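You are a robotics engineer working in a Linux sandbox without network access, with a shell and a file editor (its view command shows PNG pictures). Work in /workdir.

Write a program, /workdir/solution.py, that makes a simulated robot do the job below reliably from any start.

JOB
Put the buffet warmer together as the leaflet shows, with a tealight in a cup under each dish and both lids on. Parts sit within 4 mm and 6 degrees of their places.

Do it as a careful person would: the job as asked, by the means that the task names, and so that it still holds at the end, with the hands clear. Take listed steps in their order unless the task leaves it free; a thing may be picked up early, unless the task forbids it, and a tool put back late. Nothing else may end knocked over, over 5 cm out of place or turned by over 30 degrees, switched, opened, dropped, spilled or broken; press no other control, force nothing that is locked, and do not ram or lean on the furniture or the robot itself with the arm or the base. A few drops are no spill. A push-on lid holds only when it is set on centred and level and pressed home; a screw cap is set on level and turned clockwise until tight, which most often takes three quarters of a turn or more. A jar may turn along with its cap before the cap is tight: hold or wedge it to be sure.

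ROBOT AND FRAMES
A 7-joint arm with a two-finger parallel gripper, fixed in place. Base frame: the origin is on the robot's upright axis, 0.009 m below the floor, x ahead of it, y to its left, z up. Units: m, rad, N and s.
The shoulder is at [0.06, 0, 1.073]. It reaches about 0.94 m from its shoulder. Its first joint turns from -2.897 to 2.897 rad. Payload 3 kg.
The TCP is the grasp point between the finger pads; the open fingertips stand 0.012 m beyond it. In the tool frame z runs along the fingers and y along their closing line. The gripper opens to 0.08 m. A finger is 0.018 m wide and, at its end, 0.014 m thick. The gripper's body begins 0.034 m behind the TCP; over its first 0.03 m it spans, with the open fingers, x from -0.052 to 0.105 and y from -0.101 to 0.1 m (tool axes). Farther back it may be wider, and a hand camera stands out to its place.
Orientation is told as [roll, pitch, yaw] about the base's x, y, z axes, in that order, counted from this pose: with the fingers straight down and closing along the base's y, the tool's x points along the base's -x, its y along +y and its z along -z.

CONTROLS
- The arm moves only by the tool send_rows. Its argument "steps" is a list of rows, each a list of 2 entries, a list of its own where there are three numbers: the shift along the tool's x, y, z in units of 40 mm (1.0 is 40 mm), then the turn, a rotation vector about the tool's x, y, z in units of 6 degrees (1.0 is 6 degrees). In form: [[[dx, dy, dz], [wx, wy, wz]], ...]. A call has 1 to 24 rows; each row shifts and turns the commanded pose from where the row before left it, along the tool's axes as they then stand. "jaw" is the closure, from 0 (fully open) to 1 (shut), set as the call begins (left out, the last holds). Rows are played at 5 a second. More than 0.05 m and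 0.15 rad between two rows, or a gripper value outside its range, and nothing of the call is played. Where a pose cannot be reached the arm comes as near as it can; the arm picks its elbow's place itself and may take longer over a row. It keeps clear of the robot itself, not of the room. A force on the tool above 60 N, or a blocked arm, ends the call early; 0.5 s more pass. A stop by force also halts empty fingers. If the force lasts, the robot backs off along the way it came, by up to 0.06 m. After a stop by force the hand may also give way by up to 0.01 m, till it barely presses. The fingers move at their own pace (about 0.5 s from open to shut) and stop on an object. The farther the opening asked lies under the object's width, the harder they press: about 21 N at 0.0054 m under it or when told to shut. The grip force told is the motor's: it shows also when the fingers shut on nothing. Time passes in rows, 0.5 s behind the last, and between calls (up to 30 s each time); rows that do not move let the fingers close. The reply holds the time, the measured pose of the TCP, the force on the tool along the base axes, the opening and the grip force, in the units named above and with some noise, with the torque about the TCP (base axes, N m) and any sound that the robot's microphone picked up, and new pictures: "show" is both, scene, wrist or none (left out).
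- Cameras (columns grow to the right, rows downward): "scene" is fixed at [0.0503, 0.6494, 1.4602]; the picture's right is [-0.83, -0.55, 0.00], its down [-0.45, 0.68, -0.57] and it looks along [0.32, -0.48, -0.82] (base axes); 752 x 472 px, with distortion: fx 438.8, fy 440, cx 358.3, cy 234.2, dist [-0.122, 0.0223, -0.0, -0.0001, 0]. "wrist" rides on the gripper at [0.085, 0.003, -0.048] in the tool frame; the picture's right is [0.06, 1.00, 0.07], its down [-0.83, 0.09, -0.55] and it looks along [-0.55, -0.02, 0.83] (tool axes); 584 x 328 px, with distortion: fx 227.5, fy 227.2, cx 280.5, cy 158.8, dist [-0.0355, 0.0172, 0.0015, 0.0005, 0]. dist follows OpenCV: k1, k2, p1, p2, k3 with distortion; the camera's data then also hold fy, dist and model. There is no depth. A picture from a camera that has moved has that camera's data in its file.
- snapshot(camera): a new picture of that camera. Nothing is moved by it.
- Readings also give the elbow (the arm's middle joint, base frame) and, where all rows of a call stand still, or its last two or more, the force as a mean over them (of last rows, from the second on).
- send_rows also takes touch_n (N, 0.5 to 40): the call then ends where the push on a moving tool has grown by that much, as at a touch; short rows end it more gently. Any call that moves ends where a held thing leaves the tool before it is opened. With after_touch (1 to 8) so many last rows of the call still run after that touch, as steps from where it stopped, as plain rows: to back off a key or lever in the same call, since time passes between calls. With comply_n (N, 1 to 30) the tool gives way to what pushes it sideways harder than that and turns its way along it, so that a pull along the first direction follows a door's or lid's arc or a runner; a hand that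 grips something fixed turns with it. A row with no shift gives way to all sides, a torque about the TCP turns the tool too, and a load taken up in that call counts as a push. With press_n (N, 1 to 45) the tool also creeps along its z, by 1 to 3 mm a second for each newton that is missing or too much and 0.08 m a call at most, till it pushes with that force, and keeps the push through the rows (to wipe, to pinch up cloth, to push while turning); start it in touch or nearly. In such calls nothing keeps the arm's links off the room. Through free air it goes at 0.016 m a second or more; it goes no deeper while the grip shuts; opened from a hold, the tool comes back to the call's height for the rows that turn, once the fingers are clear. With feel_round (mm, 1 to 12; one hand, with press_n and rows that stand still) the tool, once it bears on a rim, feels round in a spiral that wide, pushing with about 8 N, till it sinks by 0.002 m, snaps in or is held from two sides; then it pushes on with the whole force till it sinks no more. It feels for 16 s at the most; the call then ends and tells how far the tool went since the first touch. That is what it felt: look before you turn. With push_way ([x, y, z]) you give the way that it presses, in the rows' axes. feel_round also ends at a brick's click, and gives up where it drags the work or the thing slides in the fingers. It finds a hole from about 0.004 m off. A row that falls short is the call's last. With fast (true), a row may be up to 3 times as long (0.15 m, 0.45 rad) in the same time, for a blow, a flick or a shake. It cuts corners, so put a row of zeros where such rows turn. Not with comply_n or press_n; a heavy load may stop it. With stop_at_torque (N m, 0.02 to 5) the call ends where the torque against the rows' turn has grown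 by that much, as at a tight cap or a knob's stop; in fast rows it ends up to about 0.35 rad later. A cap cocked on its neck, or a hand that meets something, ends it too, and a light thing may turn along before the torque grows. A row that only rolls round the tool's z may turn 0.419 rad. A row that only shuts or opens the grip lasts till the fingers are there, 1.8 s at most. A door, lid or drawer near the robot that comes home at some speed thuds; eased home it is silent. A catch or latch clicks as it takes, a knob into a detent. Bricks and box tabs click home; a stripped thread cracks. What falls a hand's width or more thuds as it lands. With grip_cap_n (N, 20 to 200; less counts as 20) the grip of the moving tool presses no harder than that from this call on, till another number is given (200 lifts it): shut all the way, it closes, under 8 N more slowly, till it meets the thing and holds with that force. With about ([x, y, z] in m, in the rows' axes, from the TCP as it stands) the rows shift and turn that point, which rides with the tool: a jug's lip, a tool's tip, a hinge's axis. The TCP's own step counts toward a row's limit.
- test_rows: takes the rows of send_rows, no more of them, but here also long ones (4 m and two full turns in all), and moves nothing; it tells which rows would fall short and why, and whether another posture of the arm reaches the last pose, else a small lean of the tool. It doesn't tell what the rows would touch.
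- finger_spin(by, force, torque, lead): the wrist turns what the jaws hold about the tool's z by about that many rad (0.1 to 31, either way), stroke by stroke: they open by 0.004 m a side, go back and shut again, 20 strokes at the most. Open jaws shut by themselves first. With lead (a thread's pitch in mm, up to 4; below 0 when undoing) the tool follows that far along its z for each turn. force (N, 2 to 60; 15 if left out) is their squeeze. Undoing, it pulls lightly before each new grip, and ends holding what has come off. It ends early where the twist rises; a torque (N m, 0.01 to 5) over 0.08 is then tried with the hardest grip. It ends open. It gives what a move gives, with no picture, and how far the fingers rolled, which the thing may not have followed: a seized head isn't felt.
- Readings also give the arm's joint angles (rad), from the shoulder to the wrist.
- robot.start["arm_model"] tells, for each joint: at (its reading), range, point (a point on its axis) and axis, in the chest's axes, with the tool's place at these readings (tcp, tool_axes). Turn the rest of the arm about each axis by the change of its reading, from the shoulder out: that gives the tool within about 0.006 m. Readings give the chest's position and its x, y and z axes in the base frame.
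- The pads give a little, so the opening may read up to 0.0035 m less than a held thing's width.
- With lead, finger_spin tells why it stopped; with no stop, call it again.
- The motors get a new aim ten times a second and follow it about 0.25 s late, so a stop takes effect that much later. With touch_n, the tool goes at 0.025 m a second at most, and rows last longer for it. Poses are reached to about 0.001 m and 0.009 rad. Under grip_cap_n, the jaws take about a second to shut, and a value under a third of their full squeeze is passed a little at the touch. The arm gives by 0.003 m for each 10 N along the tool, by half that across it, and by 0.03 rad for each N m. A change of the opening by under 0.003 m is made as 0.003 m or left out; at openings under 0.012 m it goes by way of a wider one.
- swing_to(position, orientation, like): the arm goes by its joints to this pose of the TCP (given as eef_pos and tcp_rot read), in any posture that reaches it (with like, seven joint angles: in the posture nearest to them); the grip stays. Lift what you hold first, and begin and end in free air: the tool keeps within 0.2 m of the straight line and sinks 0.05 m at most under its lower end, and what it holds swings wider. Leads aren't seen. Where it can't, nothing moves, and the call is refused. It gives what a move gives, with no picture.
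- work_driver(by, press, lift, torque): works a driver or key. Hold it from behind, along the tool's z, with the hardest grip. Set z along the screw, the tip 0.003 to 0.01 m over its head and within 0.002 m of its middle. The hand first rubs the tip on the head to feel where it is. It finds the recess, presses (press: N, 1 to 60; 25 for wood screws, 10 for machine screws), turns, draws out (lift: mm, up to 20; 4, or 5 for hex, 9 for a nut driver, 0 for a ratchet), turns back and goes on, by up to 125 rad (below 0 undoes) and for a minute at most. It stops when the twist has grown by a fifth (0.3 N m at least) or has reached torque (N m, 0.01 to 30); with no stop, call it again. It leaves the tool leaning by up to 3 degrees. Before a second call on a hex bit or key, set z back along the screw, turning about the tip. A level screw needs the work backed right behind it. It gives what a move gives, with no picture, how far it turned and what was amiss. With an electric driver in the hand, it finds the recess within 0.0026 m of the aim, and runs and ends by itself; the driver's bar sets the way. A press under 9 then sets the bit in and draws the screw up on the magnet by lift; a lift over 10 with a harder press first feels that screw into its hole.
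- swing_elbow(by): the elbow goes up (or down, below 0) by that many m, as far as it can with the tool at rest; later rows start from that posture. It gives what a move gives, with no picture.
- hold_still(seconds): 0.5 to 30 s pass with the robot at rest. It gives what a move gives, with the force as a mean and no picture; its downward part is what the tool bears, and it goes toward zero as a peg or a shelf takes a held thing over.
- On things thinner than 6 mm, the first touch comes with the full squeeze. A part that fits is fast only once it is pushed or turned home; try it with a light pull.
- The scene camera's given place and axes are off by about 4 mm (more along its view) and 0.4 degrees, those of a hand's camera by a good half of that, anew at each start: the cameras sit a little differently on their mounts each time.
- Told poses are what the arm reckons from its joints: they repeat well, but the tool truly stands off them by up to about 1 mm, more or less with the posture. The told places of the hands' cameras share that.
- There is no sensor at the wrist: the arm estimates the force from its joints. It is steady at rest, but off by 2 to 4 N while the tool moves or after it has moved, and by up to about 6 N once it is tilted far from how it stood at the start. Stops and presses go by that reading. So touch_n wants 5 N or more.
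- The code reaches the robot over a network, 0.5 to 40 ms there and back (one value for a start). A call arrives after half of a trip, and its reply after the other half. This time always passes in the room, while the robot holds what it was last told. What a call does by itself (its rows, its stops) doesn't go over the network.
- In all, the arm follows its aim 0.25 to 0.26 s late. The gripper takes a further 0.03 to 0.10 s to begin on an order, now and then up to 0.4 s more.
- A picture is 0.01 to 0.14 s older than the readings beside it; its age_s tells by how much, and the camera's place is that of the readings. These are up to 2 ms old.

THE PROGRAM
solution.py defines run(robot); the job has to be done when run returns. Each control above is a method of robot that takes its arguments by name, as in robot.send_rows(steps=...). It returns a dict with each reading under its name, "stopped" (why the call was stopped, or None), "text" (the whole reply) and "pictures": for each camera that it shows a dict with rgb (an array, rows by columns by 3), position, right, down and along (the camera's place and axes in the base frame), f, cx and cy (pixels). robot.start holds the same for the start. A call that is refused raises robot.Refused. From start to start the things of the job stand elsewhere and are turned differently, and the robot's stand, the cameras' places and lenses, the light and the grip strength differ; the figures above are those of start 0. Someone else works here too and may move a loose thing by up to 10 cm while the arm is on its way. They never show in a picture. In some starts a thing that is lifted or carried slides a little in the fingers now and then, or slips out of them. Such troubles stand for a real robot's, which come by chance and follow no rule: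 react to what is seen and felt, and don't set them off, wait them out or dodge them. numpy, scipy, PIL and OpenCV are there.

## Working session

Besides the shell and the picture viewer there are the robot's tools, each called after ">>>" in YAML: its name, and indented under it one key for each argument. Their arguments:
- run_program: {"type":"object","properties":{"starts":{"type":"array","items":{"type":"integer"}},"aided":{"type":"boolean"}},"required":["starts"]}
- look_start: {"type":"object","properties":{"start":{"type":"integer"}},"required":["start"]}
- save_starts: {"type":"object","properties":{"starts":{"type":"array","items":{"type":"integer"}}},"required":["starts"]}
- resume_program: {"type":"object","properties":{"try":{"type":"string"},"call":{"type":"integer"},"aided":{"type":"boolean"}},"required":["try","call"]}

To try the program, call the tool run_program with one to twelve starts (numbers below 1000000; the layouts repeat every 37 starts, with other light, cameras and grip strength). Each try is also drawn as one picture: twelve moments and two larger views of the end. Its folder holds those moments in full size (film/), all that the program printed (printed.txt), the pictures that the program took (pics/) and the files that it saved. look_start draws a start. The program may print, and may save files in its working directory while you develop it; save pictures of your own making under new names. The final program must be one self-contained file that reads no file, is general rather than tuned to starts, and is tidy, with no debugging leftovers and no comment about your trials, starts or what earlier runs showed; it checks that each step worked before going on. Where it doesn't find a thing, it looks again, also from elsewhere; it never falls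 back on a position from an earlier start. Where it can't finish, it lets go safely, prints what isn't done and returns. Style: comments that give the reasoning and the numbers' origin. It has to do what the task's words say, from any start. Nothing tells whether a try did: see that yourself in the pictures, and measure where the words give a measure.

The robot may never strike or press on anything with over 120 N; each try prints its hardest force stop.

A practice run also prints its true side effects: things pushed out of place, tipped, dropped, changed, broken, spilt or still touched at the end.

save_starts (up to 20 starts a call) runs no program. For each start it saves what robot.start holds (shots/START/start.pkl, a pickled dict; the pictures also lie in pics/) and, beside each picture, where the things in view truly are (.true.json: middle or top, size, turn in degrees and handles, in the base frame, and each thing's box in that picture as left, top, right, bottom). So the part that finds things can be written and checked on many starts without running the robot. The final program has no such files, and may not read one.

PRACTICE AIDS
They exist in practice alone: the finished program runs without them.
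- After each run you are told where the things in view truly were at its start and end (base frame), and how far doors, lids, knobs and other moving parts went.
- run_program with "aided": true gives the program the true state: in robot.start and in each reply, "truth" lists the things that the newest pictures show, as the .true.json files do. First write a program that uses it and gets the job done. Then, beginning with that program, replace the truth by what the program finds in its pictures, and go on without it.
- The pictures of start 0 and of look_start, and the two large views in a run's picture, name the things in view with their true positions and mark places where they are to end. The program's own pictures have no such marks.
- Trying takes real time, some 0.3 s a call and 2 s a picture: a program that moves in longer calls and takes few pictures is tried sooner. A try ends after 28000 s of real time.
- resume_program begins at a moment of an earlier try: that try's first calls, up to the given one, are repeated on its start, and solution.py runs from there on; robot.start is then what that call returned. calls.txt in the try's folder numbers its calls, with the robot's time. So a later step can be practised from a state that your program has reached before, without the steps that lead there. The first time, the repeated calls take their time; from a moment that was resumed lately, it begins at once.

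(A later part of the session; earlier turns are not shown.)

```bash
cd /workdir/dev; cat src/70_job.py
```

```text
# ---------------------------------------------------------------- building

MOST_SETBACKS = 20

# How far a part may sit off its grip, along and about the tool's axes. Flat pads leave it free
# only in their own plane; the frame and a dish also sag in their pinch, and a knob may roll.
IN_HAND = {name: np.array([2 * MM, 0.3 * MM, 2 * MM, 0.003, 0.04, 0.001]) for name in STEPS}
IN_HAND["frame"] = np.array([2 * MM, 0.3 * MM, 2 * MM, 0.04, 0.04, 0.001])
IN_HAND["dish"] = np.array([2 * MM, 0.5 * MM, 2 * MM, 0.06, 0.04, 0.001])
IN_HAND["lid"] = np.array([2 * MM, 0.5 * MM, 2 * MM, 0.02, 0.04, 0.04])
DISH_SAG = np.radians(2)

# Should a part catch on its seat's edge, it is aimed this much to each side in turn.
ASIDES = MM * np.array([(0, 0, 0), (0, 0, 0), (0, 1.5, 0), (0, -1.5, 0), (1.5, 0, 0), (-1.5, 0, 0)])


def offset(part, seat):
    return part.middle() - part.moved_to(seat.pose).middle()


def is_sunk(part, seat):
    """Is the part down in its seat, well within the 4 mm and 6 degrees asked, but for leaning panels?"""
    off = offset(part, seat)
    play = 9 * MM if part.name in ("panel", "frame") else 3.2 * MM
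    askew = abs(wrap(part.pose.yaw - seat.pose.yaw, np.pi)) if part.shape.period else 0
    # A part that hangs on a rim or a tab stands at least 4 mm higher at one side.
    uneven = np.ptp(part.shape.skin[:, :2] @ part.pose.R[2, :2])
    return norm(off[:2]) < play and abs(off[2]) < 2.5 * MM and askew < 0.06 and uneven < 3 * MM and part.pose.tilt < 0.1


class Builder:
    """Takes the leaflet's steps in their order, and repeats one until it is seen to have worked."""

    def __init__(self, robot):
        self.arm = Arm(robot)
        self.scene = Scene(self.arm)
        self.tried = []         # grips that have failed in this step
        self.spot = None        # where the work is, and so where to look after a setback
        self.held = None        # the part in the fingers,
        self.hold = None        # its pose in the tool's frame
        self.origin = None      # and the pose that it was taken from

    def lacking(self):
        """The steps that are still open, each with its number of parts."""
        names = [part.name for part in self.scene.placed]
        return {name: step.count - names.count(name) for name, step in STEPS.items()
                if names.count(name) < step.count}

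    def free_seats(self, name):
        step, placed = STEPS[name], self.scene.placed
        seats = [Seat(carrier, upright(np.array(place) * MM * carrier.scale, step.yaw))
                 for carrier in placed if carrier.name == step.carrier for place in step.places]
        return [seat for seat in seats
                if not any(part.name == name and norm(offset(part, seat)) < 0.02 for part in placed)]

    def off_place(self, point):
        """How far a point is beside the nearest of the places, as they are counted from the base."""
        return min(((point - self.scene.base.at(*place)) * (1, 1, 0)
                    for step in STEPS.values() for place in step.places), key=norm)

    def accept(self, part):
        """Count a loose part as placed if it sits in one of the free seats."""
        part.seat = next((seat for seat in self.free_seats(part.name) if is_sunk(part, seat)), None)
        if part.seat:
            self.scene.loose.remove(part)
            self.scene.placed.append(part)
            self.tried = []
        return bool(part.seat)

    def plan(self, parts):
        """The best move of one of these parts to a seat. A fallen panel may have to go by way of its board."""
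        scene, best, options = self.scene, None, []
        for part in parts:
            strays = [other for other in scene.loose if other is not part]
            seats = [seat for seat in self.free_seats(part.name) if not part.moved_to(seat.pose).lies_under(strays)]
            options.append((part, Planner(scene, part), seats))
        for part, planner, seats in options:
            best = planner.best(part, seats, self.tried, best.cost if best else np.inf) or best
        for (part, planner, seats), board in product(options, scene.fixtures):
            if not best and (part.name, board.name) == ("panel", "board"):
                best = planner.best(part, planner.lay_byes(part, board, seats), self.tried)
        return best

    def examine(self, part, yaw, last=False):
        """Measure a part and its neighbours from close by: along `yaw`, first or `last`, and from the side."""
        arm, scene = self.arm, self.scene
        self.spot = part.middle()
        aside = yaw - np.copysign(1.4, yaw - bearing(self.spot - arm.shoulder) - 0.8)
        scene.travel(arm.pose.at_height(max(arm.pose.p[2], scene.table + 0.17)))
        arm.grip(FULL_OPENING)
        views = [scene.look(self.spot, way) for way in ((aside, yaw) if last else (yaw, aside))]
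        for gone in scene.review(views, self.spot):
            self.spot = gone.middle()
            raise Setback(f"a {gone.name} is not where it should be")
        if not part.shape.period:
            part.pose = true_way_up(part, views, scene.others(part))
        if not scene.confirm(part, views):
            raise Setback(f"the {part.name} cannot be made out")

    def grasp(self, plan):
        arm, scene = self.arm, self.scene
        part, grip = plan.part, plan.grip
        arm.grip(grip.opening)
        # The last look is taken with the fingertips 25 mm over the part.
        rise = part.top() - (part.pose @ grip.hand).p[2] + 37 * MM
        scene.travel((part.pose @ grip.hand).shifted(rise * Z))
        share = scene.track(part, [scene.picture()], SLID)
        if share is not None and share < GONE:
            raise Setback(f"the {part.name} has been moved")
        hand = part.pose @ grip.hand
        self.tried.append(hand)
        up = unit(Z - hand.R[:, 1] * hand.R[2, 1])
        near = hand.shifted((rise - 20 * MM) * up)
        arm.go(near, touch_n=8)
        arm.settle(near, near.p)
        arm.move(hand, stride=0.003, touch_n=6)
        if norm(arm.pose.p - hand.p) > 4 * MM:
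            raise Setback(f"the hand met something on its way to the {part.name}")
        # A tealight is wax in thin foil; the rest is steel.
        arm.grip(0, 6, grip_cap_n=25 if part.name == "tealight" else 60)
        if not 0.6 * grip.width < arm.opening < grip.width + 4 * MM:
            arm.grip(grip.opening)
            raise Setback(f"the fingers missed the {part.name}")
        # The pads centre the part and turn it square to themselves; other errors stay.
        error = hand.inv() @ arm.pose
        self.hold = (grip.hand @ Pose(error.p * (1, 0, 1), turn(rotvec(error.R) * Y))).inv()
        self.held, self.origin, arm.load_width = part, arm.pose @ self.hold, arm.opening

    def see_hold(self):
        """Measure how the held part sits in the fingers. Returns the view."""
        arm, scene, part = self.arm, self.scene, self.held
        view = scene.picture()
        arm.check_hold()
        part.pose = arm.pose @ self.hold
        depth = part.top() - (arm.pose @ tip_points(0))[:, 2].min()
        pose, share = locate(part, [view], scene.others(part), IN_HAND[part.name], arm.pose,
                             np.arange(3 * MM, depth, 1.5 * MM))
        self.share=share
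        if share and share > SEEN:
            part.pose, self.hold = pose, arm.pose.inv() @ pose
        return view

    def lift(self):
        self.arm.go(self.arm.pose.shifted(25 * MM * Z), stride=0.006)

    def pick_up(self, plan):
        self.grasp(plan)
        self.lift()
        if plan.part.name == "dish":
            self.hold = self.hold.turned(np.copysign(DISH_SAG, self.hold.p[1]) * X, np.zeros(3))
        self.see_hold()
        if norm(self.hold.inv().p - plan.grip.hand.p) > 7 * MM:
            raise Setback(f"the {plan.part.name} has slid too far to be carried")

    def carry(self, goal):
        """Take the held part to 25 mm over where it would begin to sink into a seat at the goal."""
        part = self.held
        part.pose = self.arm.pose @ self.hold
        hand = goal.shifted((STEPS[part.name].entry * part.scale + 25) * MM * Z) @ self.hold.inv()
        if norm((goal.p - part.pose.p)[:2]) < 12 * MM:
            self.arm.go(hand, stride=0.006)
        else:
            self.scene.travel(hand, part)

    def sight_in(self, seat):
        """See the held part and what it goes onto in one picture, so that the camera's errors cancel."""
        view, carrier = self.see_hold(), seat.carrier
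        # A dish goes wherever the frame sways.
        for part in (carrier.seat.carrier, carrier) if carrier.name == "dish" else (carrier,):
            share = self.scene.track(part, [view], IN_SEAT[part.name])
            if share is not None and share < GONE:
                self.spot = part.middle()
                raise Setback(f"the {part.name} is not where it was")

    def aim(self, plan):
        """So that the parts' plays do not add up, 0.6 mm of each is spent toward the true place."""
        seat, off = plan.seat.pose, self.off_place(plan.seat.pose.p)
        seat = seat.shifted(-unit(off) * min(norm(off), 0.6 * MM))
        return seat @ release(self.held, self.hold.inv(), self.arm.opening, plan.tilt)

    def lower(self, goal):
        """Lower the held part gently toward the goal, until it is there or touches something."""
        arm, part = self.arm, self.held
        depth = (STEPS[part.name].entry * part.scale + 4) * MM
        over = goal.shifted(depth * Z)
        arm.move(over @ self.hold.inv(), touch_n=8)
        arm.settle(over @ self.hold.inv(), over.p)
        arm.check_hold()
        # Half a millimetre too deep presses with under 2 N. A stop comes 0.25 s late, so slowly.
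        down = goal.p - (arm.pose @ self.hold).p - 0.5 * MM * Z
        if arm.move(arm.pose.shifted(down), stride=max(1.5 * MM, depth / 22), touch_n=6):
            arm.move(arm.pose.shifted(MM * Z))
        arm.check_hold()

    def is_down(self, goal):
        """A part that has caught on an edge is too high by its entry, which is 4 mm at least."""
        return (self.arm.pose @ self.hold).p[2] - goal.p[2] < max(3.2, STEPS[self.held.name].entry / 7) * MM

    def let_go(self):
        """Open just enough to be clear of the part, and rise slowly until the fingers are past it."""
        arm = self.arm
        self.scene.shift(self.held, arm.pose @ self.hold @ self.held.pose.inv())
        self.held, arm.load_width = None, 0
        arm.grip(arm.opening + 10 * MM, 4)
        arm.move(arm.pose.shifted(0.04 * Z), stride=0.01)

    def set_down(self, plan):
        part, seat = plan.part, plan.seat
        for aside in ASIDES:
            self.carry(self.aim(plan))
            self.sight_in(seat)
            self.lower(self.aim(plan) @ Pose(aside))
            # The far end of the frame can pry the fingers apart before a touch is felt.
            if part.name == "frame" and self.is_down(self.aim(plan)):
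                self.sight_in(seat)
            # A part that is only half righted is laid on its seat, where it cannot roll away.
            if norm(plan.tilt) > 0.7:
                return self.let_go()
            if self.is_down(self.aim(plan)):
                self.let_go()
                part.pose = seat.pose
                return
            self.lift()
        raise Setback(f"the {part.name} does not go into its seat")

    def put_back(self):
        for aside in ASIDES[1:]:
            self.carry(self.origin)
            self.lower(self.origin @ Pose(aside))
            if self.is_down(self.origin):
                break
        self.let_go()

    def add_one(self, name):
        arm = self.arm
        loose = [part for part in self.scene.loose if part.name == name]
        if not loose:
            raise Setback(f"no {name} is in sight")
        # What has fallen onto the warmer may sit in a seat already, or block one.
        part, plan = min(loose, key=lambda part: norm(self.off_place(part.middle()))), self.plan(loose)
        if plan and norm(self.off_place(part.middle())) > 0.01:
            part = plan.part
        self.examine(part, arm.spin(plan.part.pose @ plan.grip.hand if plan else arm.pose), last=True)
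        if self.accept(part):
            return
        plan = self.plan([part])
        if not plan:
            raise Setback(f"the {name} cannot be gripped where it is")
        self.pick_up(plan)
        self.set_down(plan)
        self.examine(part, arm.spin(arm.pose))
        if not self.accept(part):
            raise Setback(f"the {name} does not yet sit right")

    def is_crooked(self, part):
        """Has a placed part used up more than its share of the 4 mm allowed?"""
        if part.name == "panel":
            # It stands by itself up to 1.7 degrees. Once the frame is on, it goes with that.
            return part.pose.tilt > np.radians(1) and "frame" in self.lacking()
        # A dish stays within its play of the frame and of its lid.
        return norm(self.off_place(part.middle())) > {"frame": 1.7 * MM, "lid": 2.3 * MM}.get(part.name, np.inf)

    def straighten(self):
        """Slide crooked parts to their places without lifting them."""
        arm = self.arm
        for part in filter(self.is_crooked, self.scene.placed * 2):
            plan = Planner(self.scene, part).best(part, [part.seat], self.tried)
            if plan:
                self.examine(part, arm.spin(part.pose @ plan.grip.hand), last=True)
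            if plan and self.is_crooked(part):
                self.grasp(plan)
                seat = part.seat.pose
                goal = upright(seat.p - self.off_place(seat.p), part.pose.yaw + wrap(seat.yaw - part.pose.yaw, np.pi))
                hand = goal.at_height(self.origin.p[2]) @ self.hold.inv()
                arm.settle(hand, hand.p)
                self.let_go()
                self.examine(part, arm.spin(arm.pose))

    def withdraw(self):
        """Put back what is held, and rise clear of everything."""
        arm = self.arm
        try:
            if self.held:
                arm.check_hold()
                self.put_back()
        except Setback:
            self.held.pose = arm.pose @ self.hold
            self.spot = self.held.middle()
            if not arm.has_lost_load():
                arm.move(arm.pose.at_height(self.scene.table + 14 * MM), stride=0.003, touch_n=6)
                self.let_go()
            self.held, arm.load_width = None, 0
        arm.move(arm.pose.at_height(max(arm.pose.p[2], self.scene.table + 0.23)), stride=0.015)
        arm.grip(FULL_OPENING)

    def build(self):
        for attempt in range(MOST_SETBACKS):
            # Steps of the golden angle never repeat a view.
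            self.scene.slant = 0.6 * np.sin(2.4 * attempt)
            try:
                if self.spot is None:
                    self.scene.survey()
                    self.spot = self.scene.base.middle()
                else:
                    self.withdraw()
                    self.scene.take_stock(self.spot)
                # What has not been found cannot be kept clear of. Low parts may turn up later.
                for name in filter(self.scene.missing, KIT if attempt < 2 else ["panel"]):
                    raise Setback(f"a {name} has not been found")
                self.straighten()
                while self.lacking():
                    self.add_one(next(iter(self.lacking())))
                    self.straighten()
                return
            except (Setback, self.arm.robot.Refused) as why:
                print(f"Setback: {why}.")
        raise Setback("there were too many setbacks")


def run(robot):
    builder = Builder(robot)
    try:
        builder.build()
        print("The buffet warmer is complete.")
    except Setback as why:
        left = ", ".join(f"{count} x {name}" for name, count in builder.lacking().items())
        print(f"Stopped, because {why}. Not done: {left or 'setting the top straight'}.")
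    try:
        builder.withdraw()
    except robot.Refused as why:
        print(f"The hand could not be taken clear: {why}")
```

```bash
cd /workdir/dev; cat src/40_arm.py src/50_plan.py
```

```text
# --------------------------------------------------------------------- arm

DOWN = np.diag([-1.0, 1.0, -1.0])       # the tool's axes at roll, pitch and yaw 0
ROW_SHIFT, ROW_TURN, ROWS_PER_CALL = 0.04, np.radians(6), 24
STILL = [[0, 0, 0], [0, 0, 0]]
FULL_OPENING = 0.08


class Setback(Exception):
    """A step did not go as planned; it may be tried again."""


def hand_pose(p, yaw, lean=0.0, roll=0.0):
    """The hand with its camera looking along `yaw`; `lean` points the fingers that way too."""
    return Pose(p, turn(yaw * Z) @ turn(roll * X) @ turn(-lean * Y) @ DOWN)


def split_turn(R):
    """The yaw of an upright hand and the shortest tilt from it to R, in that hand's axes."""
    axis = np.cross(-Z, R[:, 2])
    tilt = unit(axis) * np.arctan2(norm(axis), -R[2, 2])
    plumb = turn(-tilt) @ R
    return bearing(-plumb[:, 0]), tilt @ plumb


def shortfall(room, least, ample):
    """A cost for having less room than is ample; infinite below the least."""
    return np.inf if room < least else max(0.0, (ample - room) / (ample - least)) ** 2


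class Arm:
    """Moves the tool along straight lines and keeps the latest readings."""

    def __init__(self, robot):
        self.robot = robot
        model = robot.start["arm_model"]
        point, axis = np.array(model["point"]), unit(model["axis"])
        self.limits = np.array(model["range"])
        self.shoulder = point[1] + robot.start["chest position"]
        upper, fore, hand = point[3] - point[1], point[5] - point[3], model["tcp"] - point[5]
        self.links = norm(upper), norm(fore)
        self.cranks = np.arccos(unit(upper) @ axis[2]), np.arccos(unit(fore) @ axis[4])
        self.wrist = hand @ axis[6], norm(np.cross(hand, axis[6]))
        self.load_width = 0.0   # the opening on what is held
        self.take(robot.start)
        self.camera = self.pose.inv() @ robot.start["pictures"]["wrist"]["position"]

    def take(self, reply):
        self.reply = reply
        self.pose = Pose(reply["eef_pos"], Rotation.from_euler("xyz", reply["tcp_rot"]).as_matrix() @ DOWN)
        self.force = np.array(reply["contact_force"], float)
        self.opening = reply["gripper_width"]
        self.joints = np.array(reply["joint angles"], float)

    def posture(self, pose):
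        """Joint angles for a pose, with the elbow straight up, and how much reach is left."""
        (upper, fore), z = self.links, pose.R[:, 2]
        forearm = unit((pose.p - self.shoulder) * (1, 1, 0))
        # The wrist is cranked toward the forearm, whose direction in turn depends on the wrist.
        for _ in range(8):
            crank = unit(forearm - z * (forearm @ z))
            wrist = pose.p - self.wrist[0] * z - self.wrist[1] * crank - self.shoulder
            span, out = norm(wrist), heading(bearing(wrist))
            bend = np.arccos(np.clip((span ** 2 - upper ** 2 - fore ** 2) / (2 * upper * fore), -1, 1))
            q2 = (np.arccos(wrist[2] / span) - self.cranks[0]
                  - np.arctan2(fore * np.sin(bend), upper + fore * np.cos(bend)))
            q4 = bend + sum(self.cranks)
            forearm = out * np.sin(q2 + q4) + Z * np.cos(q2 + q4)
        hinge, level = unit(np.cross(forearm, z)), np.cross(Z, out)
        q5 = np.arctan2(np.cross(level, hinge) @ forearm, level @ hinge)
        q7 = np.arctan2(np.cross(hinge, pose.R[:, 1]) @ z, hinge @ pose.R[:, 1])
        middle = self.limits[6].mean()
        q = np.array([bearing(wrist), q2, 0, q4, q5, np.arccos(forearm @ z), middle + wrap(q7 - middle)])
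        return q, upper + fore - span

    def strain(self, pose):
        """A cost for poses near the arm's limits; infinite for those beyond them."""
        q, spare = self.posture(pose)
        to_stop = np.minimum(q - self.limits[:, 0], self.limits[:, 1] - q).min()
        # Joints 5 and 7 line up where joint 6 is 0; near there the wrist may flip over.
        return (shortfall(spare, 2 * MM, 14 * MM) + shortfall(to_stop, 0.08, 0.3)
                + shortfall(q[5], 0.15, 0.35) + shortfall(1.5 - abs(q[4]), 0, 0.6)
                + shortfall(-pose.R[2, 2], 0.3, 0.55))

    def spin(self, pose):
        """The hand's yaw, counted so that the last joint need not pass its stop."""
        middle = bearing(pose.p - self.shoulder) - self.limits[6].mean()
        return middle + wrap(split_turn(pose.R)[0] - middle)

    def between(self, a, b, stride=0.04, twist=0.12):
        """Poses from a (left out) to b, at most a stride and a twist apart."""
        yaws = self.spin(a), self.spin(b)
        tilts = split_turn(a.R)[1], split_turn(b.R)[1]
        swing = np.hypot(yaws[1] - yaws[0], norm(tilts[1] - tilts[0]))
        count = int(np.ceil(max(norm(b.p - a.p) / stride, swing / twist, 1e-6)))
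        return [Pose(a.p + s * (b.p - a.p),
                     turn((yaws[0] + s * (yaws[1] - yaws[0])) * Z) @ DOWN
                     @ turn(tilts[0] + s * (tilts[1] - tilts[0])))
                for s in np.arange(1, count + 1) / count]

    def play(self, poses, rest=1, show=None, **options):
        """Run through these poses, one a row. Returns why the arm stopped early, or None."""
        rows = []
        for a, b in zip([self.pose] + poses, poses):
            step = a.inv() @ b
            rows.append([(step.p / ROW_SHIFT).tolist(), (rotvec(step.R) / ROW_TURN).tolist()])
        rows += [STILL] * rest
        while rows:
            steps, rows = rows[:ROWS_PER_CALL], rows[ROWS_PER_CALL:]
            if show and not rows:
                options["show"] = show
            self.take(self.robot.send_rows(steps=steps, **options))
            if self.reply["stopped"]:
                break
        return self.reply["stopped"]

    def move(self, *goals, stride=0.04, twist=0.12, **options):
        poses = []
        for a, b in zip((self.pose,) + goals, goals):
            poses += self.between(a, b, stride, twist)
        return self.play(poses, **options)

    def has_lost_load(self):
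        # A panel that has slid to the very tips still reads two thirds of its width.
        return self.load_width > 0 and self.opening < 0.45 * self.load_width

    def check_hold(self):
        if self.has_lost_load():
            raise Setback("the part slipped out of the fingers")

    def go(self, goal, **options):
        """A move through free air: it has to arrive, and with its load."""
        if norm(goal.p - self.pose.p) > 2 * MM or norm(rotvec(goal.R @ self.pose.R.T)) > 0.02:
            stopped = self.move(goal, **options)
            self.check_hold()
            # At full stretch the arm may fall a little short without having met anything.
            if norm(goal.p - self.pose.p) > (6 * MM if stopped else 20 * MM):
                raise Setback("the hand met something" if stopped else "the hand's aim is out of reach")

    def settle(self, goal, point):
        """Bring a point that rides with the hand to within 0.4 mm of where the goal puts it.

        The joints stick until their aim is about 1 mm or 0.009 rad ahead, so the error is fed
        back a few times, and turns below that are made up for by shifting.
        """
        local = goal.inv() @ point
        for _ in range(5):
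            error = point - self.pose @ local
            askew = norm(rotvec(goal.R @ self.pose.R.T)) > 0.008
            if not askew and norm(error * (1, 1, 0.5)) < 0.4 * MM:
                break
            if self.move(goal if askew else self.pose.shifted(error), stride=0.01):
                break

    def unwind(self):
        """Swing back to the usual posture if the wrist has flipped over."""
        usual = self.posture(self.pose)[0]
        if self.strain(self.pose) < np.inf and norm((self.joints - usual)[4:]) > 1.8:
            angles = Rotation.from_matrix(self.pose.R @ DOWN).as_euler("xyz")
            self.take(self.robot.swing_to(position=self.pose.p.tolist(), orientation=angles.tolist(),
                                          like=usual.tolist()))

    def grip(self, opening, rest=3, **options):
        self.play([], rest, jaw=float(np.clip(1 - opening / FULL_OPENING, 0, 1)), **options)



# ---------------------------------------------------------------- planning

# The leaflet's steps. `places` are the seats in the carrier's frame (mm), `entry` is how far a
# part sinks into its seat, and `ledge` how high above its foot the fingertips have to stay to
# clear the carrier by 2 mm: fingers that rest on it would drag it along as they open.
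Step = namedtuple("Step", "name count carrier places yaw entry ledge")
STEPS = {step.name: step for step in (
    Step("cup", 2, "base", ((57, 0, 9), (-57, 0, 9)), 0, 4, 5),
    Step("tealight", 2, "cup", ((0, 0, 3.8),), 0, 12, 13),
    Step("panel", 2, "base", ((122, 0, 8.7), (-122, 0, 8.7)), np.pi / 2, 18, 20),
    Step("frame", 1, "base", ((0, 0, 107.2),), 0, 10, 0),
    Step("dish", 2, "frame", ((57, 0, -44.6), (-57, 0, -44.6)), 0, 47, 49),
    Step("lid", 2, "dish", ((0, 0, 43.7),), 0, 6, 8),
)}

# The hand's body stays over the height of the boards everywhere, and a load over that of the holders.
BOARD, HOLDERS = 8 * MM, 24 * MM

# `hand` is the tool's pose in the part's frame.
Grip = namedtuple("Grip", "hand width opening cost")
# `tilt` is the turn from upright with which the part arrives, if one move cannot quite right it.
Plan = namedtuple("Plan", "part grip seat tilt cost")
TILT_COST = 8       # per radian; a cost of 1 stands for a tight or awkward, but workable move


class Seat(namedtuple("Seat", "carrier place")):
    """A place on a carrier. It moves with that, but is always taken to be level."""

    @property
    def pose(self):
        return upright(self.carrier.pose.p, self.carrier.pose.yaw) @ self.place


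def finger_boxes(opening):
    """Lower and upper corners of boxes around a finger, in tool axes with y taken unsigned."""
    boxes = [((-9, 0, -4), (9, 14, 12)), ((-10, 8, -10), (10, 18, -4)),
             ((-10, 12, -16), (10, 22, -10)), ((-11, 12, -34), (11, 26, -16))]
    return np.array(boxes) * MM + opening / 2 * Y


def body_boxes(camera):
    """The gripper's body in three tiers, the wrist, the block on its back, the stalk and the camera."""
    fixed = [((-21, 0, -50), (21, 102, -34)), ((-26, 0, -70), (26, 102, -50)),
             ((-32, 0, -105), (32, 102, -70)), ((-46, 0, -250), (46, 46, -102)),
             ((-52, 0, -84), (-30, 16, -44)), ((30, 0, -95), (80, 10, -62))]
    housing = np.array([((-10, 0, -30), (12, 21, 4)), ((12, 0, -30), (23, 21, -5))])
    return np.vstack([np.array(fixed) * MM, housing * MM + camera * (1, 0, 1)])


def distances(points, hand, boxes):
    """How near the points come to each of these boxes of the hand."""
    local = hand.inv() @ points
    local[:, 1] = np.abs(local[:, 1])
    gaps = np.maximum(boxes[:, 0] - local[:, None], local[:, None] - boxes[:, 1])
    return norm(np.maximum(gaps, 0)).min(0, initial=1.0)


def tightness(gaps):
    """A cost for small gaps beside the fingers; steep under 2.5 mm, which sight and arm may use up."""
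    return shortfall(gaps.min(), 0.5 * MM, 6 * MM) + sum(2 * shortfall(gap, 0.5 * MM, 2.5 * MM) for gap in gaps)


def hull_points(boxes):
    """Points on the lower faces of these boxes, on both sides of the hand."""
    points = np.vstack([lattice(np.linspace(a[0], b[0], 4), np.linspace(a[1], b[1], 4), b[2])
                        for a, b in boxes / MM])
    return np.vstack([points, points * (1, -1, 1)])


def tip_points(opening):
    reach = opening / 2 + 14 * MM
    return np.array(list(product((-9 * MM, 9 * MM), (-reach, 0, reach), (12 * MM,))))


def holds(name):
    """Where a part can be held: the fingertips' place (mm), the hand's yaw, the width and a cost."""
    around, both = np.radians(np.arange(0, 360, 10)), (0, np.pi)

    def across(width, *depths):
        # The pads are 18 mm wide, so they still cover the diameter from 6 mm off it.
        return [(off * heading(yaw) + z * Z, yaw, width, cost + abs(off) / 12)
                for yaw, off, (z, cost) in product(around, (0, -6, 6), depths)]

    if name == "cup":           # as deep as the surface under it allows, or else by its wall
        walls = [(22.5 * heading(yaw + side + np.pi / 2) + 5 * Z, yaw, 4.5, 0.7) for yaw in around for side in both]
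        return across(48, (2.5, 0)) + walls
    if name == "tealight":      # the tips must stay above the cup's rim, so it falls the last 4 mm
        return across(38, (10, 0), (15, 1.5))
    if name == "lid":
        return [((0, 0, 18), yaw, 23, 0) for yaw in around]
    if name == "panel":         # between the tabs; less deep where the other panel stands close
        return [((x, 0, z), yaw, 3, cost + abs(x) / 20) for yaw in both for x in (0, -10, 10)
                for z, cost in ((69, 0), (76, 0.1), (82, 0.4), (86, 1))]
    if name == "frame":         # across a handle, where the pads bear its weight without twisting
        return [((x, 0, 6), yaw + np.pi / 2, 8, 0) for yaw in both for x in (-136, 136)]
    # A dish is pinched across its rim, which is 13 mm wide with the wall.
    rims = [(48, 0, np.pi / 2), (-48, 0, np.pi / 2), (0, 56.5, 0), (0, -56.5, 0)]
    return [((x, y, 41.5), yaw + along, 13, abs(y) / 200) for yaw in both for x, y, along in rims]


def standing_grips(part):
    """Leaning gains reach or room but costs accuracy."""
    for (tips, yaw, width, cost), lean in product(holds(part.name), np.radians(np.arange(-40, 41, 5))):
        centre = (np.array(tips) * part.scale + (12 * np.cos(lean) + 9 * abs(np.sin(lean))) * Z) * MM
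        yield hand_pose(centre, yaw, lean), width, cost + 2.5 * abs(lean)


def tab_grips(part):
    """A fallen panel is wider than the jaws, so the pads' corners take it across a tab.

    With the hand leaning out over the tab by 45 degrees, as much the other way stands it up.
    """
    face = np.copysign(1, part.pose.R[2, 1]) * Y
    shoulder = Pose(PANEL[2] * MM * part.scale * Z, np.column_stack([Z, np.cross(face, Z), face]))
    pad = lattice(np.linspace(-9, 9, 73), 0, np.linspace(0, 12, 49))
    for side, yaw, out in product((-1, 1), (0, np.pi), np.radians((50, 45, 40, 35, 30, 0, -20, -40))):
        hand = hand_pose(side * TAB[0] * MM * part.scale * Y, yaw, -out * np.cos(yaw))
        # The pads just touch what it lies on, and stay a millimetre from its body.
        hand = hand.shifted(-((hand @ pad)[:, 2].min() + (PANEL[1] + 0.3) * MM) * Z)
        low = (hand @ pad)[(hand @ pad)[:, 2] < (PANEL[1] + 1) * MM]
        yield shoulder @ hand.shifted((1.2 * MM - low[:, 0].min()) * X), 2 * TAB[1], 1.5


def tilts(part, hand):
    """The turns from upright with which a part can arrive in this grip, the smallest first.

    Low over a seat, the hand can lean 40 degrees toward its camera and 64 the other way.
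    """
    lean = np.arctan2(-hand.R[2, 0], -hand.R[2, 2])
    limits = np.radians((40, 35, 30, 20, 0))
    rests = set(lean - np.clip(lean, -1.6 * limits, limits)) if is_overturned(part) else [0]
    return [rest * hand.R[:, 1] for rest in sorted(rests, key=abs)]


def is_overturned(part):
    return not part.shape.period and part.pose.tilt > 0.7


def righting_grips(part):
    """Grips across a level diameter of an overturned cup or tealight, about which the hand turns it."""
    axis, lowest = part.pose.R[:, 2], part.foot()
    for yaw, lean in product(np.radians(np.arange(0, 360, 10)), np.radians(np.arange(-60, 41, 5))):
        hand = hand_pose(part.middle(), yaw, lean)
        skew = hand.R[:, 1] @ axis
        if abs(skew) < 0.15:
            hand = hand.turned(skew * np.cross(axis, hand.R[:, 1])) @ Pose(-7 * MM * Z)
            sunk = lowest + 1.5 * MM - (hand @ tip_points(0))[:, 2].min()
            hand = part.pose.inv() @ hand.shifted(max(0, sunk) * Z)
            yield hand, np.ptp(part.shape.skin[:, 0]) / MM, TILT_COST * norm(tilts(part, hand)[0])


def grips(part):
    """All grips of a part, the plainest first, each with the jaws 14 or 6 mm wider than the part."""
    ways = list(righting_grips(part) if is_overturned(part) else standing_grips(part))
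    if part.name == "panel" and part.pose.tilt > 0.5:
        ways += tab_grips(part)
    return sorted((Grip(hand, width * MM * part.scale, (width * part.scale + spare) * MM, cost + (14 - spare) / 20)
                   for hand, width, cost in ways for spare in (14, 6)), key=lambda grip: grip.cost)


def release(part, hand, width, tilt):
    """Where, counted from its seat, a part has to be let go because it or the fingertips can go no lower."""
    pose = Pose().turned(tilt, part.pose.inv() @ part.middle())
    fall = max(-part.moved_to(pose).foot(), 0,
               STEPS[part.name].ledge * MM * part.scale - (pose @ hand @ tip_points(width))[:, 2].min())
    if part.name != "dish":
        return pose.shifted(fall * Z)
    # Swinging out of the pinch, a dish would jolt the frame sideways; so its far rim rests first.
    out = unit(hand.p * (1, 1, 0)).round()
    near_rim, far_rim = ((side * out * FLANGE[:3] + FLANGE[3] * Z) * MM * part.scale for side in (1, -1))
    return Pose().turned(np.cross(out, Z) * fall / norm(near_rim - far_rim), far_rim)


class Planner:
    """Chooses grips and heights of travel that keep the hand clear of all but the part in question."""

    def __init__(self, scene, part=None):
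        self.arm, self.table = scene.arm, scene.table
        obstacles = scene.others(part) + scene.fixtures
        self.points = np.vstack([other.skin() for other in obstacles] + [np.zeros((0, 3))])
        self.plates = [(other.pose.inv(), np.array(half[:3]) * MM * other.scale) for other in obstacles
                       for name, half in (("base", BASE_HALF), ("board", BOARD_HALF)) if other.name == name]
        self.body = body_boxes(self.arm.camera)
        self.hull = hull_points(self.body)

    def headroom(self, points):
        """How high the points are over the table, or over a plate that they come within 2 mm of."""
        ground = np.full(len(points), self.table)
        for into, size in self.plates:
            ground[(np.abs(into @ points)[:, :2] < size[:2] + 2 * MM).all(1)] = self.table + size[2]
        return (points[:, 2] - ground).min()

    def cost(self, hand, opening, bound, fingers_up=0.0):
        """How tight and awkward a pose of the hand is. The count is given up at the bound."""
        near = self.points[norm(self.points - hand @ (-0.1 * Z)) < 0.17]
        terms = (
            lambda: 0.06 * (self.arm.spin(hand) - bearing(hand.p - self.arm.shoulder)) ** 2,
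            lambda: 3 * shortfall(self.headroom(hand @ tip_points(opening)), -2 * MM, 1.5 * MM),
            lambda: 2 * shortfall((hand @ self.hull)[:, 2].min() - self.table - BOARD, 1.5 * MM, 20 * MM),
            lambda: 2 * shortfall(distances(near, hand, self.body).min(), 2 * MM, 12 * MM),
            lambda: tightness(distances(near, hand.shifted(fingers_up * Z), finger_boxes(opening))),
            lambda: self.arm.strain(hand))
        total = 0.0
        for term in terms:
            total += term()
            if total >= bound:
                return np.inf
        return total

    def best(self, part, seats, tried=(), bound=np.inf):
        """The cheapest way to take the part and put it on one of the seats, if any; unlike those tried."""
        best = None
        period = part.shape.period or np.pi / 6
        seats = [Seat(carrier, place @ upright((0, 0, 0), yaw))
                 for carrier, place in seats for yaw in np.arange(0, 6.28, period)]
        for grip in grips(part):
            if grip.cost >= bound:
                break
            hand = part.pose @ grip.hand
            # A tilted part is best taken across its level diameter.
            cost = grip.cost + 2 * abs(hand.R[2, 1])
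            cost += sum(norm(hand.p - old.p) < 0.015 and abs(hand.R[:, 1] @ old.R[:, 1]) > 0.8 for old in tried)
            cost += self.cost(hand, grip.opening, bound - cost)
            options = tilts(part, grip.hand) if cost < bound else []
            for tilt in options:
                landing = release(part, grip.hand, grip.width, tilt) @ grip.hand
                for seat in seats:
                    total = cost + TILT_COST * (norm(tilt) - norm(options[0]))
                    total += self.cost(seat.pose @ landing, grip.width + 10 * MM, bound - total, 7 * MM)
                    if total < bound and self.can_carry(hand, seat.pose @ landing):
                        best, bound = Plan(part, grip, seat, tilt, total), total
        return best

    def lay_byes(self, panel, board, seats):
        """The best ways to lay a panel across the empty holders, to stand it up in a seat from there."""
        costs = {}
        for yaw in np.radians(np.arange(0, 360, 15)):
            lying = Pose(np.array([0, PANEL[2] / 2, PANEL[1]]) * MM * panel.scale, turn(np.pi / 2 * X))
            place = Seat(board, upright(np.array(HOLDERS_TOP) * MM * board.scale, yaw) @ lying)
            plan = self.best(panel.moved_to(place.pose), seats, bound=min(costs.values(), default=np.inf) + 1)
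            if plan:
                costs[place] = plan.cost
        return [place for place, cost in costs.items() if cost < min(costs.values()) + 1]

    def can_carry(self, a, b):
        height = max(a.p[2], b.p[2]) + 0.1
        way = self.arm.between(a.at_height(height), b.at_height(height), 0.1, 0.4)
        return all(self.arm.strain(pose) < np.inf for pose in way)

    def travel_height(self, a, b, load=np.zeros((0, 3))):
        """The least height of the tool at which it and its load pass 25 mm over everything."""
        riders = np.vstack([self.hull, tip_points(self.arm.opening), load])
        height = self.table
        for pose in [a] + self.arm.between(a, b, 0.02, 0.1):
            points = pose @ riders
            under = np.full(len(points), self.table + HOLDERS)
            pairs = cKDTree(points[:, :2]).sparse_distance_matrix(self.plan_view, 0.03, output_type="ndarray")
            np.maximum.at(under, pairs["i"], self.points[pairs["j"], 2])
            height = max(height, np.max(under - points[:, 2]) + pose.p[2] + 25 * MM)
        return height

    @cached_property
    def plan_view(self):
        return cKDTree(self.points[:, :2])
```

```bash
cd /workdir/dev; cat src/60_scene.py src/30_search.py
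```

```text
# ------------------------------------------------------------ keeping track

# Large parts come first, since they hide small ones and rule out look-alikes.
KIT = {"base": 1, "frame": 1, "panel": 2, "dish": 2, "lid": 2, "tealight": 2, "cup": 2}
# How they may lean (rad): with one side up on a board, by about its thickness in their own radius.
LEANS = {"base": (0,), "frame": (0, 0.05), "panel": (0, 0.07), "dish": (0, 0.11), "lid": (0, 0.11),
         "tealight": (0, 0.2, 0.4), "cup": (0, 0.17, 0.33)}
# After a fall, large parts may be propped up on others, and small ones lie any way round.
PROPPED = (0, 0.12, 0.24, 0.36, 0.48)
TUMBLED = np.pi * np.array((0, 14, 7, 1, 13, 2, 12, 6, 8, 5, 9, 3, 11, 4, 10)) / 14
ON_TABLE = (0, 0.003, 0.006, 0.009)     # heights of a foot, from the table's up to a board's
USUAL_TABLE = 0.74      # where the search for the table's height begins

# A part that is there shows 0.7 to 0.95 of its edges. Clutter bears out about 0.4.
PLAINLY, SEEN, GONE = 0.74, 0.55, 0.42

# Doubts for `fit`, in a part's own axes: one that is free, one that lies level, and one that can
# only have slid a little. The panels can lean 2.4 degrees, which shifts the frame by 4.5 mm.
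FREE = np.repeat([4 * MM, 0.1], 3)
LEVEL = np.array([0.01, 0.01, 0.01, 0.001, 0.001, 0.05])
SLID = np.array([1.5 * MM, 1.5 * MM, 0.05 * MM, 2e-4, 2e-4, 0.01])
SWAYED = np.array([5 * MM, 1.5 * MM, 0.05 * MM, 2e-4, 2e-4, 0.01])
LEANING = np.array([1 * MM, 0.5 * MM, 0.05 * MM, 0.05, 2e-4, 0.005])
IN_SEAT = {**dict.fromkeys(SHAPES, SLID), "panel": LEANING, "frame": SWAYED}

Guess = namedtuple("Guess", "part score views")


class Scene:
    """Knows where the parts are, and moves the camera about to find out."""

    def __init__(self, arm):
        self.arm = arm
        self.mount = Mount(3 * MM, 0.005)
        self.base = None
        self.loose = []
        self.placed = []        # the base, and what has been seen to sit in its seat
        self.guesses = []       # what the latest search has turned up
        self.fixtures = []      # the panels' board with its holders, and the leaflet
        self.table = USUAL_TABLE
        self.scale = 0.96
        self.slant = 0.0        # added to the yaw of every look, so that a second try sees other sides

    @property
    def parts(self):
        return self.placed + self.loose

    def others(self, part):
        return [other for other in self.parts if other is not part]

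    def missing(self, name):
        return KIT[name] - sum(part.name == name for part in self.parts)

    def picture(self):
        self.arm.play([], 2, show="wrist")
        fingers = [Part("finger", self.arm.pose @ upright(side * self.arm.opening / 2 * Y, yaw))
                   for side, yaw in ((1, 0), (-1, np.pi))]
        return View(self.arm.reply["pictures"]["wrist"], self.mount, fingers)

    def travel(self, goal, held=None):
        """Go up, across and down. A load is carried low, so that it has not far to fall."""
        arm = self.arm
        load = arm.pose.inv() @ held.skin() if held else np.zeros((0, 3))
        height = Planner(self, held).travel_height(arm.pose, goal, load)
        # The empty hand also stays over anything that may have been moved: panels stand 0.12 m tall.
        height = max(height, 0 if held else self.table + 0.16)
        pace = dict(stride=0.025, twist=0.09) if held else {}
        for pose in (arm.pose, goal):
            arm.go(pose.at_height(max(height, pose.p[2])), **pace)
        if not held:
            arm.unwind()
        if goal.p[2] < height:
            arm.go(goal, touch_n=8)

    def look(self, target, yaw, height=0.19, back=0.5, lean=0.0, over=0.16):
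        """A picture from `height` above the target and `back` times that short of it.

        The wish gives way to the arm's reach, and the tool stays `over` the table.
        """
        out = bearing(target - self.arm.shoulder)
        hand = hand_pose(target, out + np.clip(wrap(yaw - out - 0.8) + 0.8 + self.slant, -1.6, 3.2), lean)
        eye = target + height * (Z - back * heading(self.arm.spin(hand)))
        hand = hand.shifted(eye - hand @ self.arm.camera)
        hand = hand.at_height(max(hand.p[2], self.table + over))
        for _ in range(20):
            if self.arm.strain(hand) < 0.5:
                break
            # The arm works best about 0.6 m from its axis.
            offset = (hand.p - self.arm.shoulder) * (1, 1, 0)
            hand = hand.shifted(0.015 * unit(offset) * np.sign(0.6 - norm(offset)))
        clear = Planner(self).travel_height(hand, hand)
        self.travel(hand.at_height(max(hand.p[2], clear)))
        return self.picture()

    def shift(self, part, motion):
        """Move a part together with all that it carries."""
        part.pose = motion @ part.pose
        for rider in self.placed:
            if rider.seat and rider.seat.carrier is part:
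                self.shift(rider, motion)

    def track(self, part, views, doubt=FREE):
        """Follow a part from where it is thought to be. Returns its support, None if it is hidden."""
        pose, share = locate(part, views, self.others(part), doubt)
        if share and share > SEEN:
            self.shift(part, pose @ part.pose.inv())
        return share

    def confirm(self, part, views, doubt=FREE):
        return (self.track(part, views, doubt) or 0) > SEEN

    def review(self, views, spot, least=GONE):
        """Follow all parts near a spot. Forget and return those whose place is plainly empty."""
        gone = []
        lids = [part for part in self.parts if part.name == "lid"]
        framed = any(part.name == "frame" for part in self.placed)
        for part in self.parts:
            placed = part in self.placed
            # A lid leaves only 2 mm of a dish's rim in sight, and its own edge would pass for that.
            hidden = part.name == "dish" and part.lies_under(lids) > 0.3
            if norm((part.pose.p - spot)[:2]) < (0.3 if placed else 0.15) and not hidden:
                share = self.track(part, views, IN_SEAT[part.name] if placed else FREE)
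                part.doubtful &= (share or 0) <= PLAINLY
                # What is under the frame is dimly seen, but cannot get away.
                caged = framed and placed and part.foot() < self.table + 0.03
                if share is not None and share < least and not caged:
                    gone.append(part)
        for part in gone:
            self.forget(part)
        return gone

    def forget(self, part):
        for group in (self.placed, self.loose):
            if part in group:
                group.remove(part)
        for rider in [rider for rider in self.placed if rider.seat and rider.seat.carrier is part]:
            self.forget(rider)

    def is_possible(self, part):
        """A part can be neither in the table nor in another part, but for a tealight in a cup."""
        skin, middle = part.skin(), part.middle()[None]
        for other in self.others(part):
            pair = {part.name: part, other.name: other}
            if len(pair) == 1 and norm(other.middle() - middle) < 12 * MM:
                return False
            if set(pair) == {"cup", "tealight"} and pair["tealight"].foot() > pair["cup"].foot() + 2 * MM:
                continue
            if other.blocks(middle, middle, MM):
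                return False
            if other.name != "dish" and other.blocks(skin, skin, -1.5 * MM).mean() > 0.15:
                return False
        return part.foot() > self.table - 5 * MM

    def refine(self, part, views):
        """Fit a guess to the views. Returns whether it is worth keeping."""
        fit([part], views, self.parts, FREE)
        if (support(part, views, self.parts) or 0) < GONE or not self.is_possible(part):
            return False
        part.pose, _ = locate(part, views, self.parts, FREE)
        # A part can lie in so many ways that one would always fit some corner or the edge of a lid.
        return part.pose.tilt < 0.45 or (weakest_support(part, views, self.parts) > 0.48
                                         and part.lies_under(self.parts) < 0.3)

    def search(self, name, volume, leans, heights=ON_TABLE, lying=False):
        """Guess where the missing parts of a kind are, and take a plain match at once."""
        for lean in leans:
            if self.missing(name):
                new = volume.candidates(name, self.scale, stances(name, lean, lying), heights, 10)
                new = [Guess(part, score, volume.views) for score, part in new if self.refine(part, volume.views)]
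                self.guesses += new
                if self.adopt(new, PLAINLY):
                    self.adopt_rest(name, PLAINLY)

    def adopt(self, guesses, least):
        """Take the best of these guesses, if its support exceeds the least. Returns whether it did."""
        rated = [(support(part, views, self.parts) or 0, score, part) for part, score, views in guesses
                 if part not in self.parts and self.is_possible(part)]
        share, score, part = max(rated, key=lambda entry: sum(entry[:2]), default=(0, 0, None))
        # Clutter may do well by one of the two measures, but not by both.
        if share <= least or score + share < 1.12:
            return False
        part.doubtful = share <= PLAINLY
        self.add(part)
        return True

    def adopt_rest(self, name, least=SEEN):
        """Each find changes what hides the other guesses and what they are seen against."""
        for _ in range(self.missing(name)):
            self.adopt([guess for guess in self.guesses if guess.part.name == name], least)

    def add(self, part):
        if part.name == "base":
            self.base, self.placed = part, [part]
        else:
            self.loose.append(part)

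    def search_all(self, volume, thorough):
        """Search for parts as they come, then in the likeliest ways to end a fall, or in all."""
        for name in KIT:
            self.search(name, volume, LEANS[name])
        self.search("panel", volume, PROPPED if thorough else PROPPED[:2], lying=True)
        for name in ("tealight", "cup"):
            self.search(name, volume, TUMBLED if thorough else TUMBLED[:3], np.arange(0, 0.04, 0.003))
        if thorough:
            self.search("panel", volume, PROPPED, np.arange(0.015, 0.04, 0.006), lying=True)
            self.search("panel", volume, np.arange(0, 0.7, 0.1), np.arange(0, 0.03, 0.006))
            for name in ("frame", "dish", "lid"):
                self.search(name, volume, PROPPED, np.arange(0, 0.135, 0.006))

    def find_fixtures(self, volume):
        """Note what else the hand has to keep clear of. These plain outlines match to 0.75 and more."""
        self.fixtures = []
        for name, scale, height in (("board", self.scale, 0), ("leaflet", 1, 3 * MM)):
            # Both have their high end away from the robot.
            turns = [R for R in stances(name) if R[:, 1] @ (self.base.pose.p - self.arm.shoulder) > 0]
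            rated = []
            for score, part in volume.candidates(name, scale, turns, [height], 15):
                fit([part], volume.views, self.parts, LEVEL * (1, 1, 0.1, 1, 1, 1), (9, 7, 5, 4, 3, 2))
                share = support(part, volume.views, self.parts) or 0
                if share > 0.65 and score + share > 1.3:
                    rated.append((score + share, part))
            if rated:
                self.fixtures.append(max(rated, key=lambda entry: entry[0])[1])

    def base_guesses(self):
        """Rough places of the base: first from the fixed camera, then from a sweep of the hand's."""
        def best_in(view, count):
            volume = Volume([view], upright(self.arm.shoulder).at_height(USUAL_TABLE), (1, 1), 5 * MM)
            # In one view, height and size cannot be told apart; only the place counts here.
            for score, part in volume.candidates("base", self.scale, stances("base", cell=5 * MM),
                                                 (-0.04, -0.02, 0, 0.02, 0.04), count):
                ray = part.pose.p - view.pose.p
                if score > 0.45:
                    yield upright(view.pose.p + ray * (USUAL_TABLE - view.pose.p[2]) / ray[2], part.pose.yaw)

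        yield from best_in(View(self.arm.robot.start["pictures"]["scene"], Mount(4 * MM, 0.007)), 1)
        for way in (0.7, 0, -0.7, -1.4, 1.4, 2.1):
            self.travel(hand_pose(self.arm.shoulder + 0.45 * heading(way), way))
            yield from best_in(self.picture(), 1)

    def overview(self, base, over=0.16):
        """Views of the base and of both its sides. Turning and leaning the hand shows how the camera sits."""
        out = bearing(base.p - self.arm.shoulder)
        out += wrap(base.yaw + np.pi / 2 - out, np.pi)
        middle = upright(base.p, out)
        # ahead of the base, to its left, the hand's yaw, the camera's height, the hand's lean
        stations = ((-0.15, 0.36, 3.0, 0.3, 0), (-0.08, 0.36, 0, 0.33, 0), (0, 0.35, -1.5, 0.33, 0),
                    (0, 0, -1.5, 0.25, 0.25), (-0.08, 0, 0, 0.33, 0), (0, 0, 0, 0.27, -0.35),
                    (-0.08, -0.33, 0, 0.33, 0), (0, -0.33, 1.5, 0.33, 0), (-0.1, -0.3, 3.0, 0.3, 0),
                    (-0.05, 0, 3.0, 0.27, 0), (0, 0, 1.5, 0.25, 0.25))
        return [self.look(middle @ (ahead, left, 0), out + yaw, height, 0.5 + 0.7 * lean, lean, over)
                for ahead, left, yaw, height, lean in stations]

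    def whole_table(self, views):
        return Volume(views, upright(self.base.pose.p, self.base.pose.yaw), (0.7, 0.35))

    def survey(self):
        """Find the base, calibrate the camera on it and find the other parts beside it."""
        for guess in self.base_guesses():
            views = self.overview(guess)
            (_, base), = Volume(views, guess, (0.22, 0.16)).candidates(
                "base", self.scale, stances("base"), np.arange(-0.04, 0.04, 0.003), 1)
            fit([base], views, [], LEVEL, (9, 8, 7, 6, 5, 5, 4, 4, 3, 3, 2, 1.5), calibrate=True)
            if (support(base, views, []) or 0) > 0.65:
                self.add(base)
                self.table, self.scale = base.pose.p[2], base.scale
                volume = self.whole_table(views)
                for name in KIT:
                    self.search(name, volume, LEANS[name])
                    self.adopt_rest(name)
                large = [part for part in self.parts if part.shape.period]
                fit(large, views, self.parts, np.r_[LEVEL, np.tile(FREE, len(large) - 1)], calibrate=True)
                self.table, self.scale = base.pose.p[2], base.scale
                for part in self.parts:
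                    part.scale = self.scale
                self.find_fixtures(self.whole_table(views))
                return
            self.mount.error = np.zeros(6)
        raise Setback("the warmer's base is nowhere to be seen")

    def take_stock(self, spot):
        """After a surprise: look all round the spot, and then farther, for whatever has moved."""
        spot = np.r_[spot[:2], self.table]
        out = bearing(spot - self.arm.shoulder)
        views = [self.look(spot, out + yaw, 0.29, 0.45, over=0.23) for yaw in (-1.5, 0, 1.5, 3.0)]
        self.review(views, spot, SEEN)
        # What was never plainly seen may be clutter, and has to win against all other guesses again.
        self.loose, self.guesses = [part for part in self.loose if not part.doubtful], []
        self.search_all(Volume(views, upright(spot), (0.22, 0.22)), thorough=True)
        if any(map(self.missing, KIT)):
            self.search_all(self.whole_table(views + self.overview(self.base.pose, 0.23)), thorough=False)
        for name in KIT:
            self.adopt_rest(name)

# --------------------------------------------------------------- searching

class Volume:
    """What several views say about the space over a rectangle, in level layers of square cells.

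    An edge that truly lies in a layer falls on the same cells from every view and adds up;
    edges at other heights are smeared out.
    """

    def __init__(self, views, middle, half, cell=3 * MM):
        self.views, self.middle, self.cell = views, middle, cell
        xs, ys = (np.arange(-h, h, cell) for h in half)
        self.grid = middle @ np.dstack([*np.meshgrid(xs, ys), np.zeros((len(ys), len(xs)))])
        self.layers = {}

    def layer(self, k):
        if k not in self.layers:
            total, seen = 0, 0
            for view in self.views:
                pixels = view.project(self.grid + k * self.cell * Z).astype(np.float32)
                cues = view.sample(pixels, view.cues)
                edge = cues[..., 0] + 1j * cues[..., 1]
                # A slope s in the picture is the slope a*s + b*conj(s) in the layer.
                by_y, by_x = np.gradient(pixels[..., 0] + 1j * pixels[..., 1])
                a, b = by_x.conj() + 1j * by_y.conj(), by_x + 1j * by_y
                level = a * a * edge + 2 * a * b * np.abs(edge) + b * b * edge.conj()
                level *= np.abs(edge) / (np.abs(level) + 1e-9)
                inside = view.inside(pixels)
                total += np.stack([level.real, level.imag, cues[..., 2]]) * inside
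                seen += inside.astype(np.float32)
            self.layers[k] = total / (seen + 0.5)
        return self.layers[k]

    def template(self, shape, scale, R):
        """Cells (counted from under the part's middle), cues and weights that a part turned by R shows."""
        R = self.middle.R.T @ R
        edges, skin = shape.edges[shape.edges[:, 13] != CLOSE_UP], shape.skin @ R.T * scale
        foot = np.r_[skin[:, :2].mean(0), skin[:, 2].min()]
        upper = (np.abs(edges[:, 3:6] @ R[2]) < 0.6) & ((edges[:, 6:9] + edges[:, 9:12]) @ R[2] > 0.3)
        edges = edges[upper][::max(1, upper.sum() // 48)]
        along = edges[:, 3:6] @ (R[0] + 1j * R[1])
        weight = -along ** 2 / np.abs(along) ** 2 / len(edges)
        for cue, points, weights in ((0, edges[:, :3], weight.real), (1, edges[:, :3], weight.imag),
                                     (2, shape.dark, np.full(len(shape.dark), 0.4 / max(1, len(shape.dark))))):
            for cell, w in zip(np.rint((points @ R.T * scale - foot) / self.cell).astype(int), weights):
                if abs(w) * len(edges) > 0.2:
                    yield cell, cue, w

    def candidates(self, name, scale, turns, heights, count):
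        """The best places for a part whose lowest point is at one of these heights over the middle."""
        shape, (rows, columns) = SHAPES[name], self.grid.shape[:2]
        best = np.full((rows, columns), -1, np.float32)
        choice = np.zeros((rows, columns, 2), int)
        for t, R in enumerate(turns):
            terms = [(dz, cue, w, np.s_[max(0, -dy):rows - max(0, dy), max(0, -dx):columns - max(0, dx)],
                      np.s_[max(0, dy):rows - max(0, -dy), max(0, dx):columns - max(0, -dx)])
                     for (dx, dy, dz), cue, w in self.template(shape, scale, R)]
            for k in np.unique(np.rint(np.array(heights) / self.cell).astype(int)):
                score = np.zeros_like(best)
                for dz, cue, w, to, source in terms:
                    cv2.scaleAdd(self.layer(k + dz)[cue][source], w, score[to], score[to])
                choice[score > best] = t, k
                np.maximum(best, score, out=best)
        peaks = np.argwhere(best == ndimage.maximum_filter(best, 7))
        found = []
        for row, column in peaks[np.argsort(-best[tuple(peaks.T)])[:count]]:
            t, k = choice[row, column]
            skin = shape.skin @ turns[t].T * scale
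            foot = np.r_[skin[:, :2].mean(0), skin[:, 2].min()]
            pose = Pose(self.grid[row, column] + k * self.cell * Z - foot, turns[t])
            found.append((best[row, column], Part(name, pose, scale)))
        return found


def stances(name, lean=0.0, lying=False, cell=3 * MM):
    """Turns of a part that leans by this angle from standing, or from `lying` on its face.

    They are so closely spaced that one of them has the outline right to about a cell.
    """
    shape = SHAPES[name]
    rest = turn(lying * np.pi / 2 * X)
    outline = (shape.skin @ rest.T)[:, :2]
    step = 1.5 * cell / norm(outline - outline.mean(0)).max()
    yaws = np.arange(0, 2 * np.pi if lying else shape.period, step) if shape.period else [0]
    # From above, a wrong lean shows only half as much as a wrong yaw.
    ways = 1 + int(2 * np.pi * np.sin(lean) / max(step, 0.12))
    return [turn(lean * heading(2 * np.pi * k / ways)) @ turn(yaw * Z) @ rest for k in range(ways) for yaw in yaws]
```

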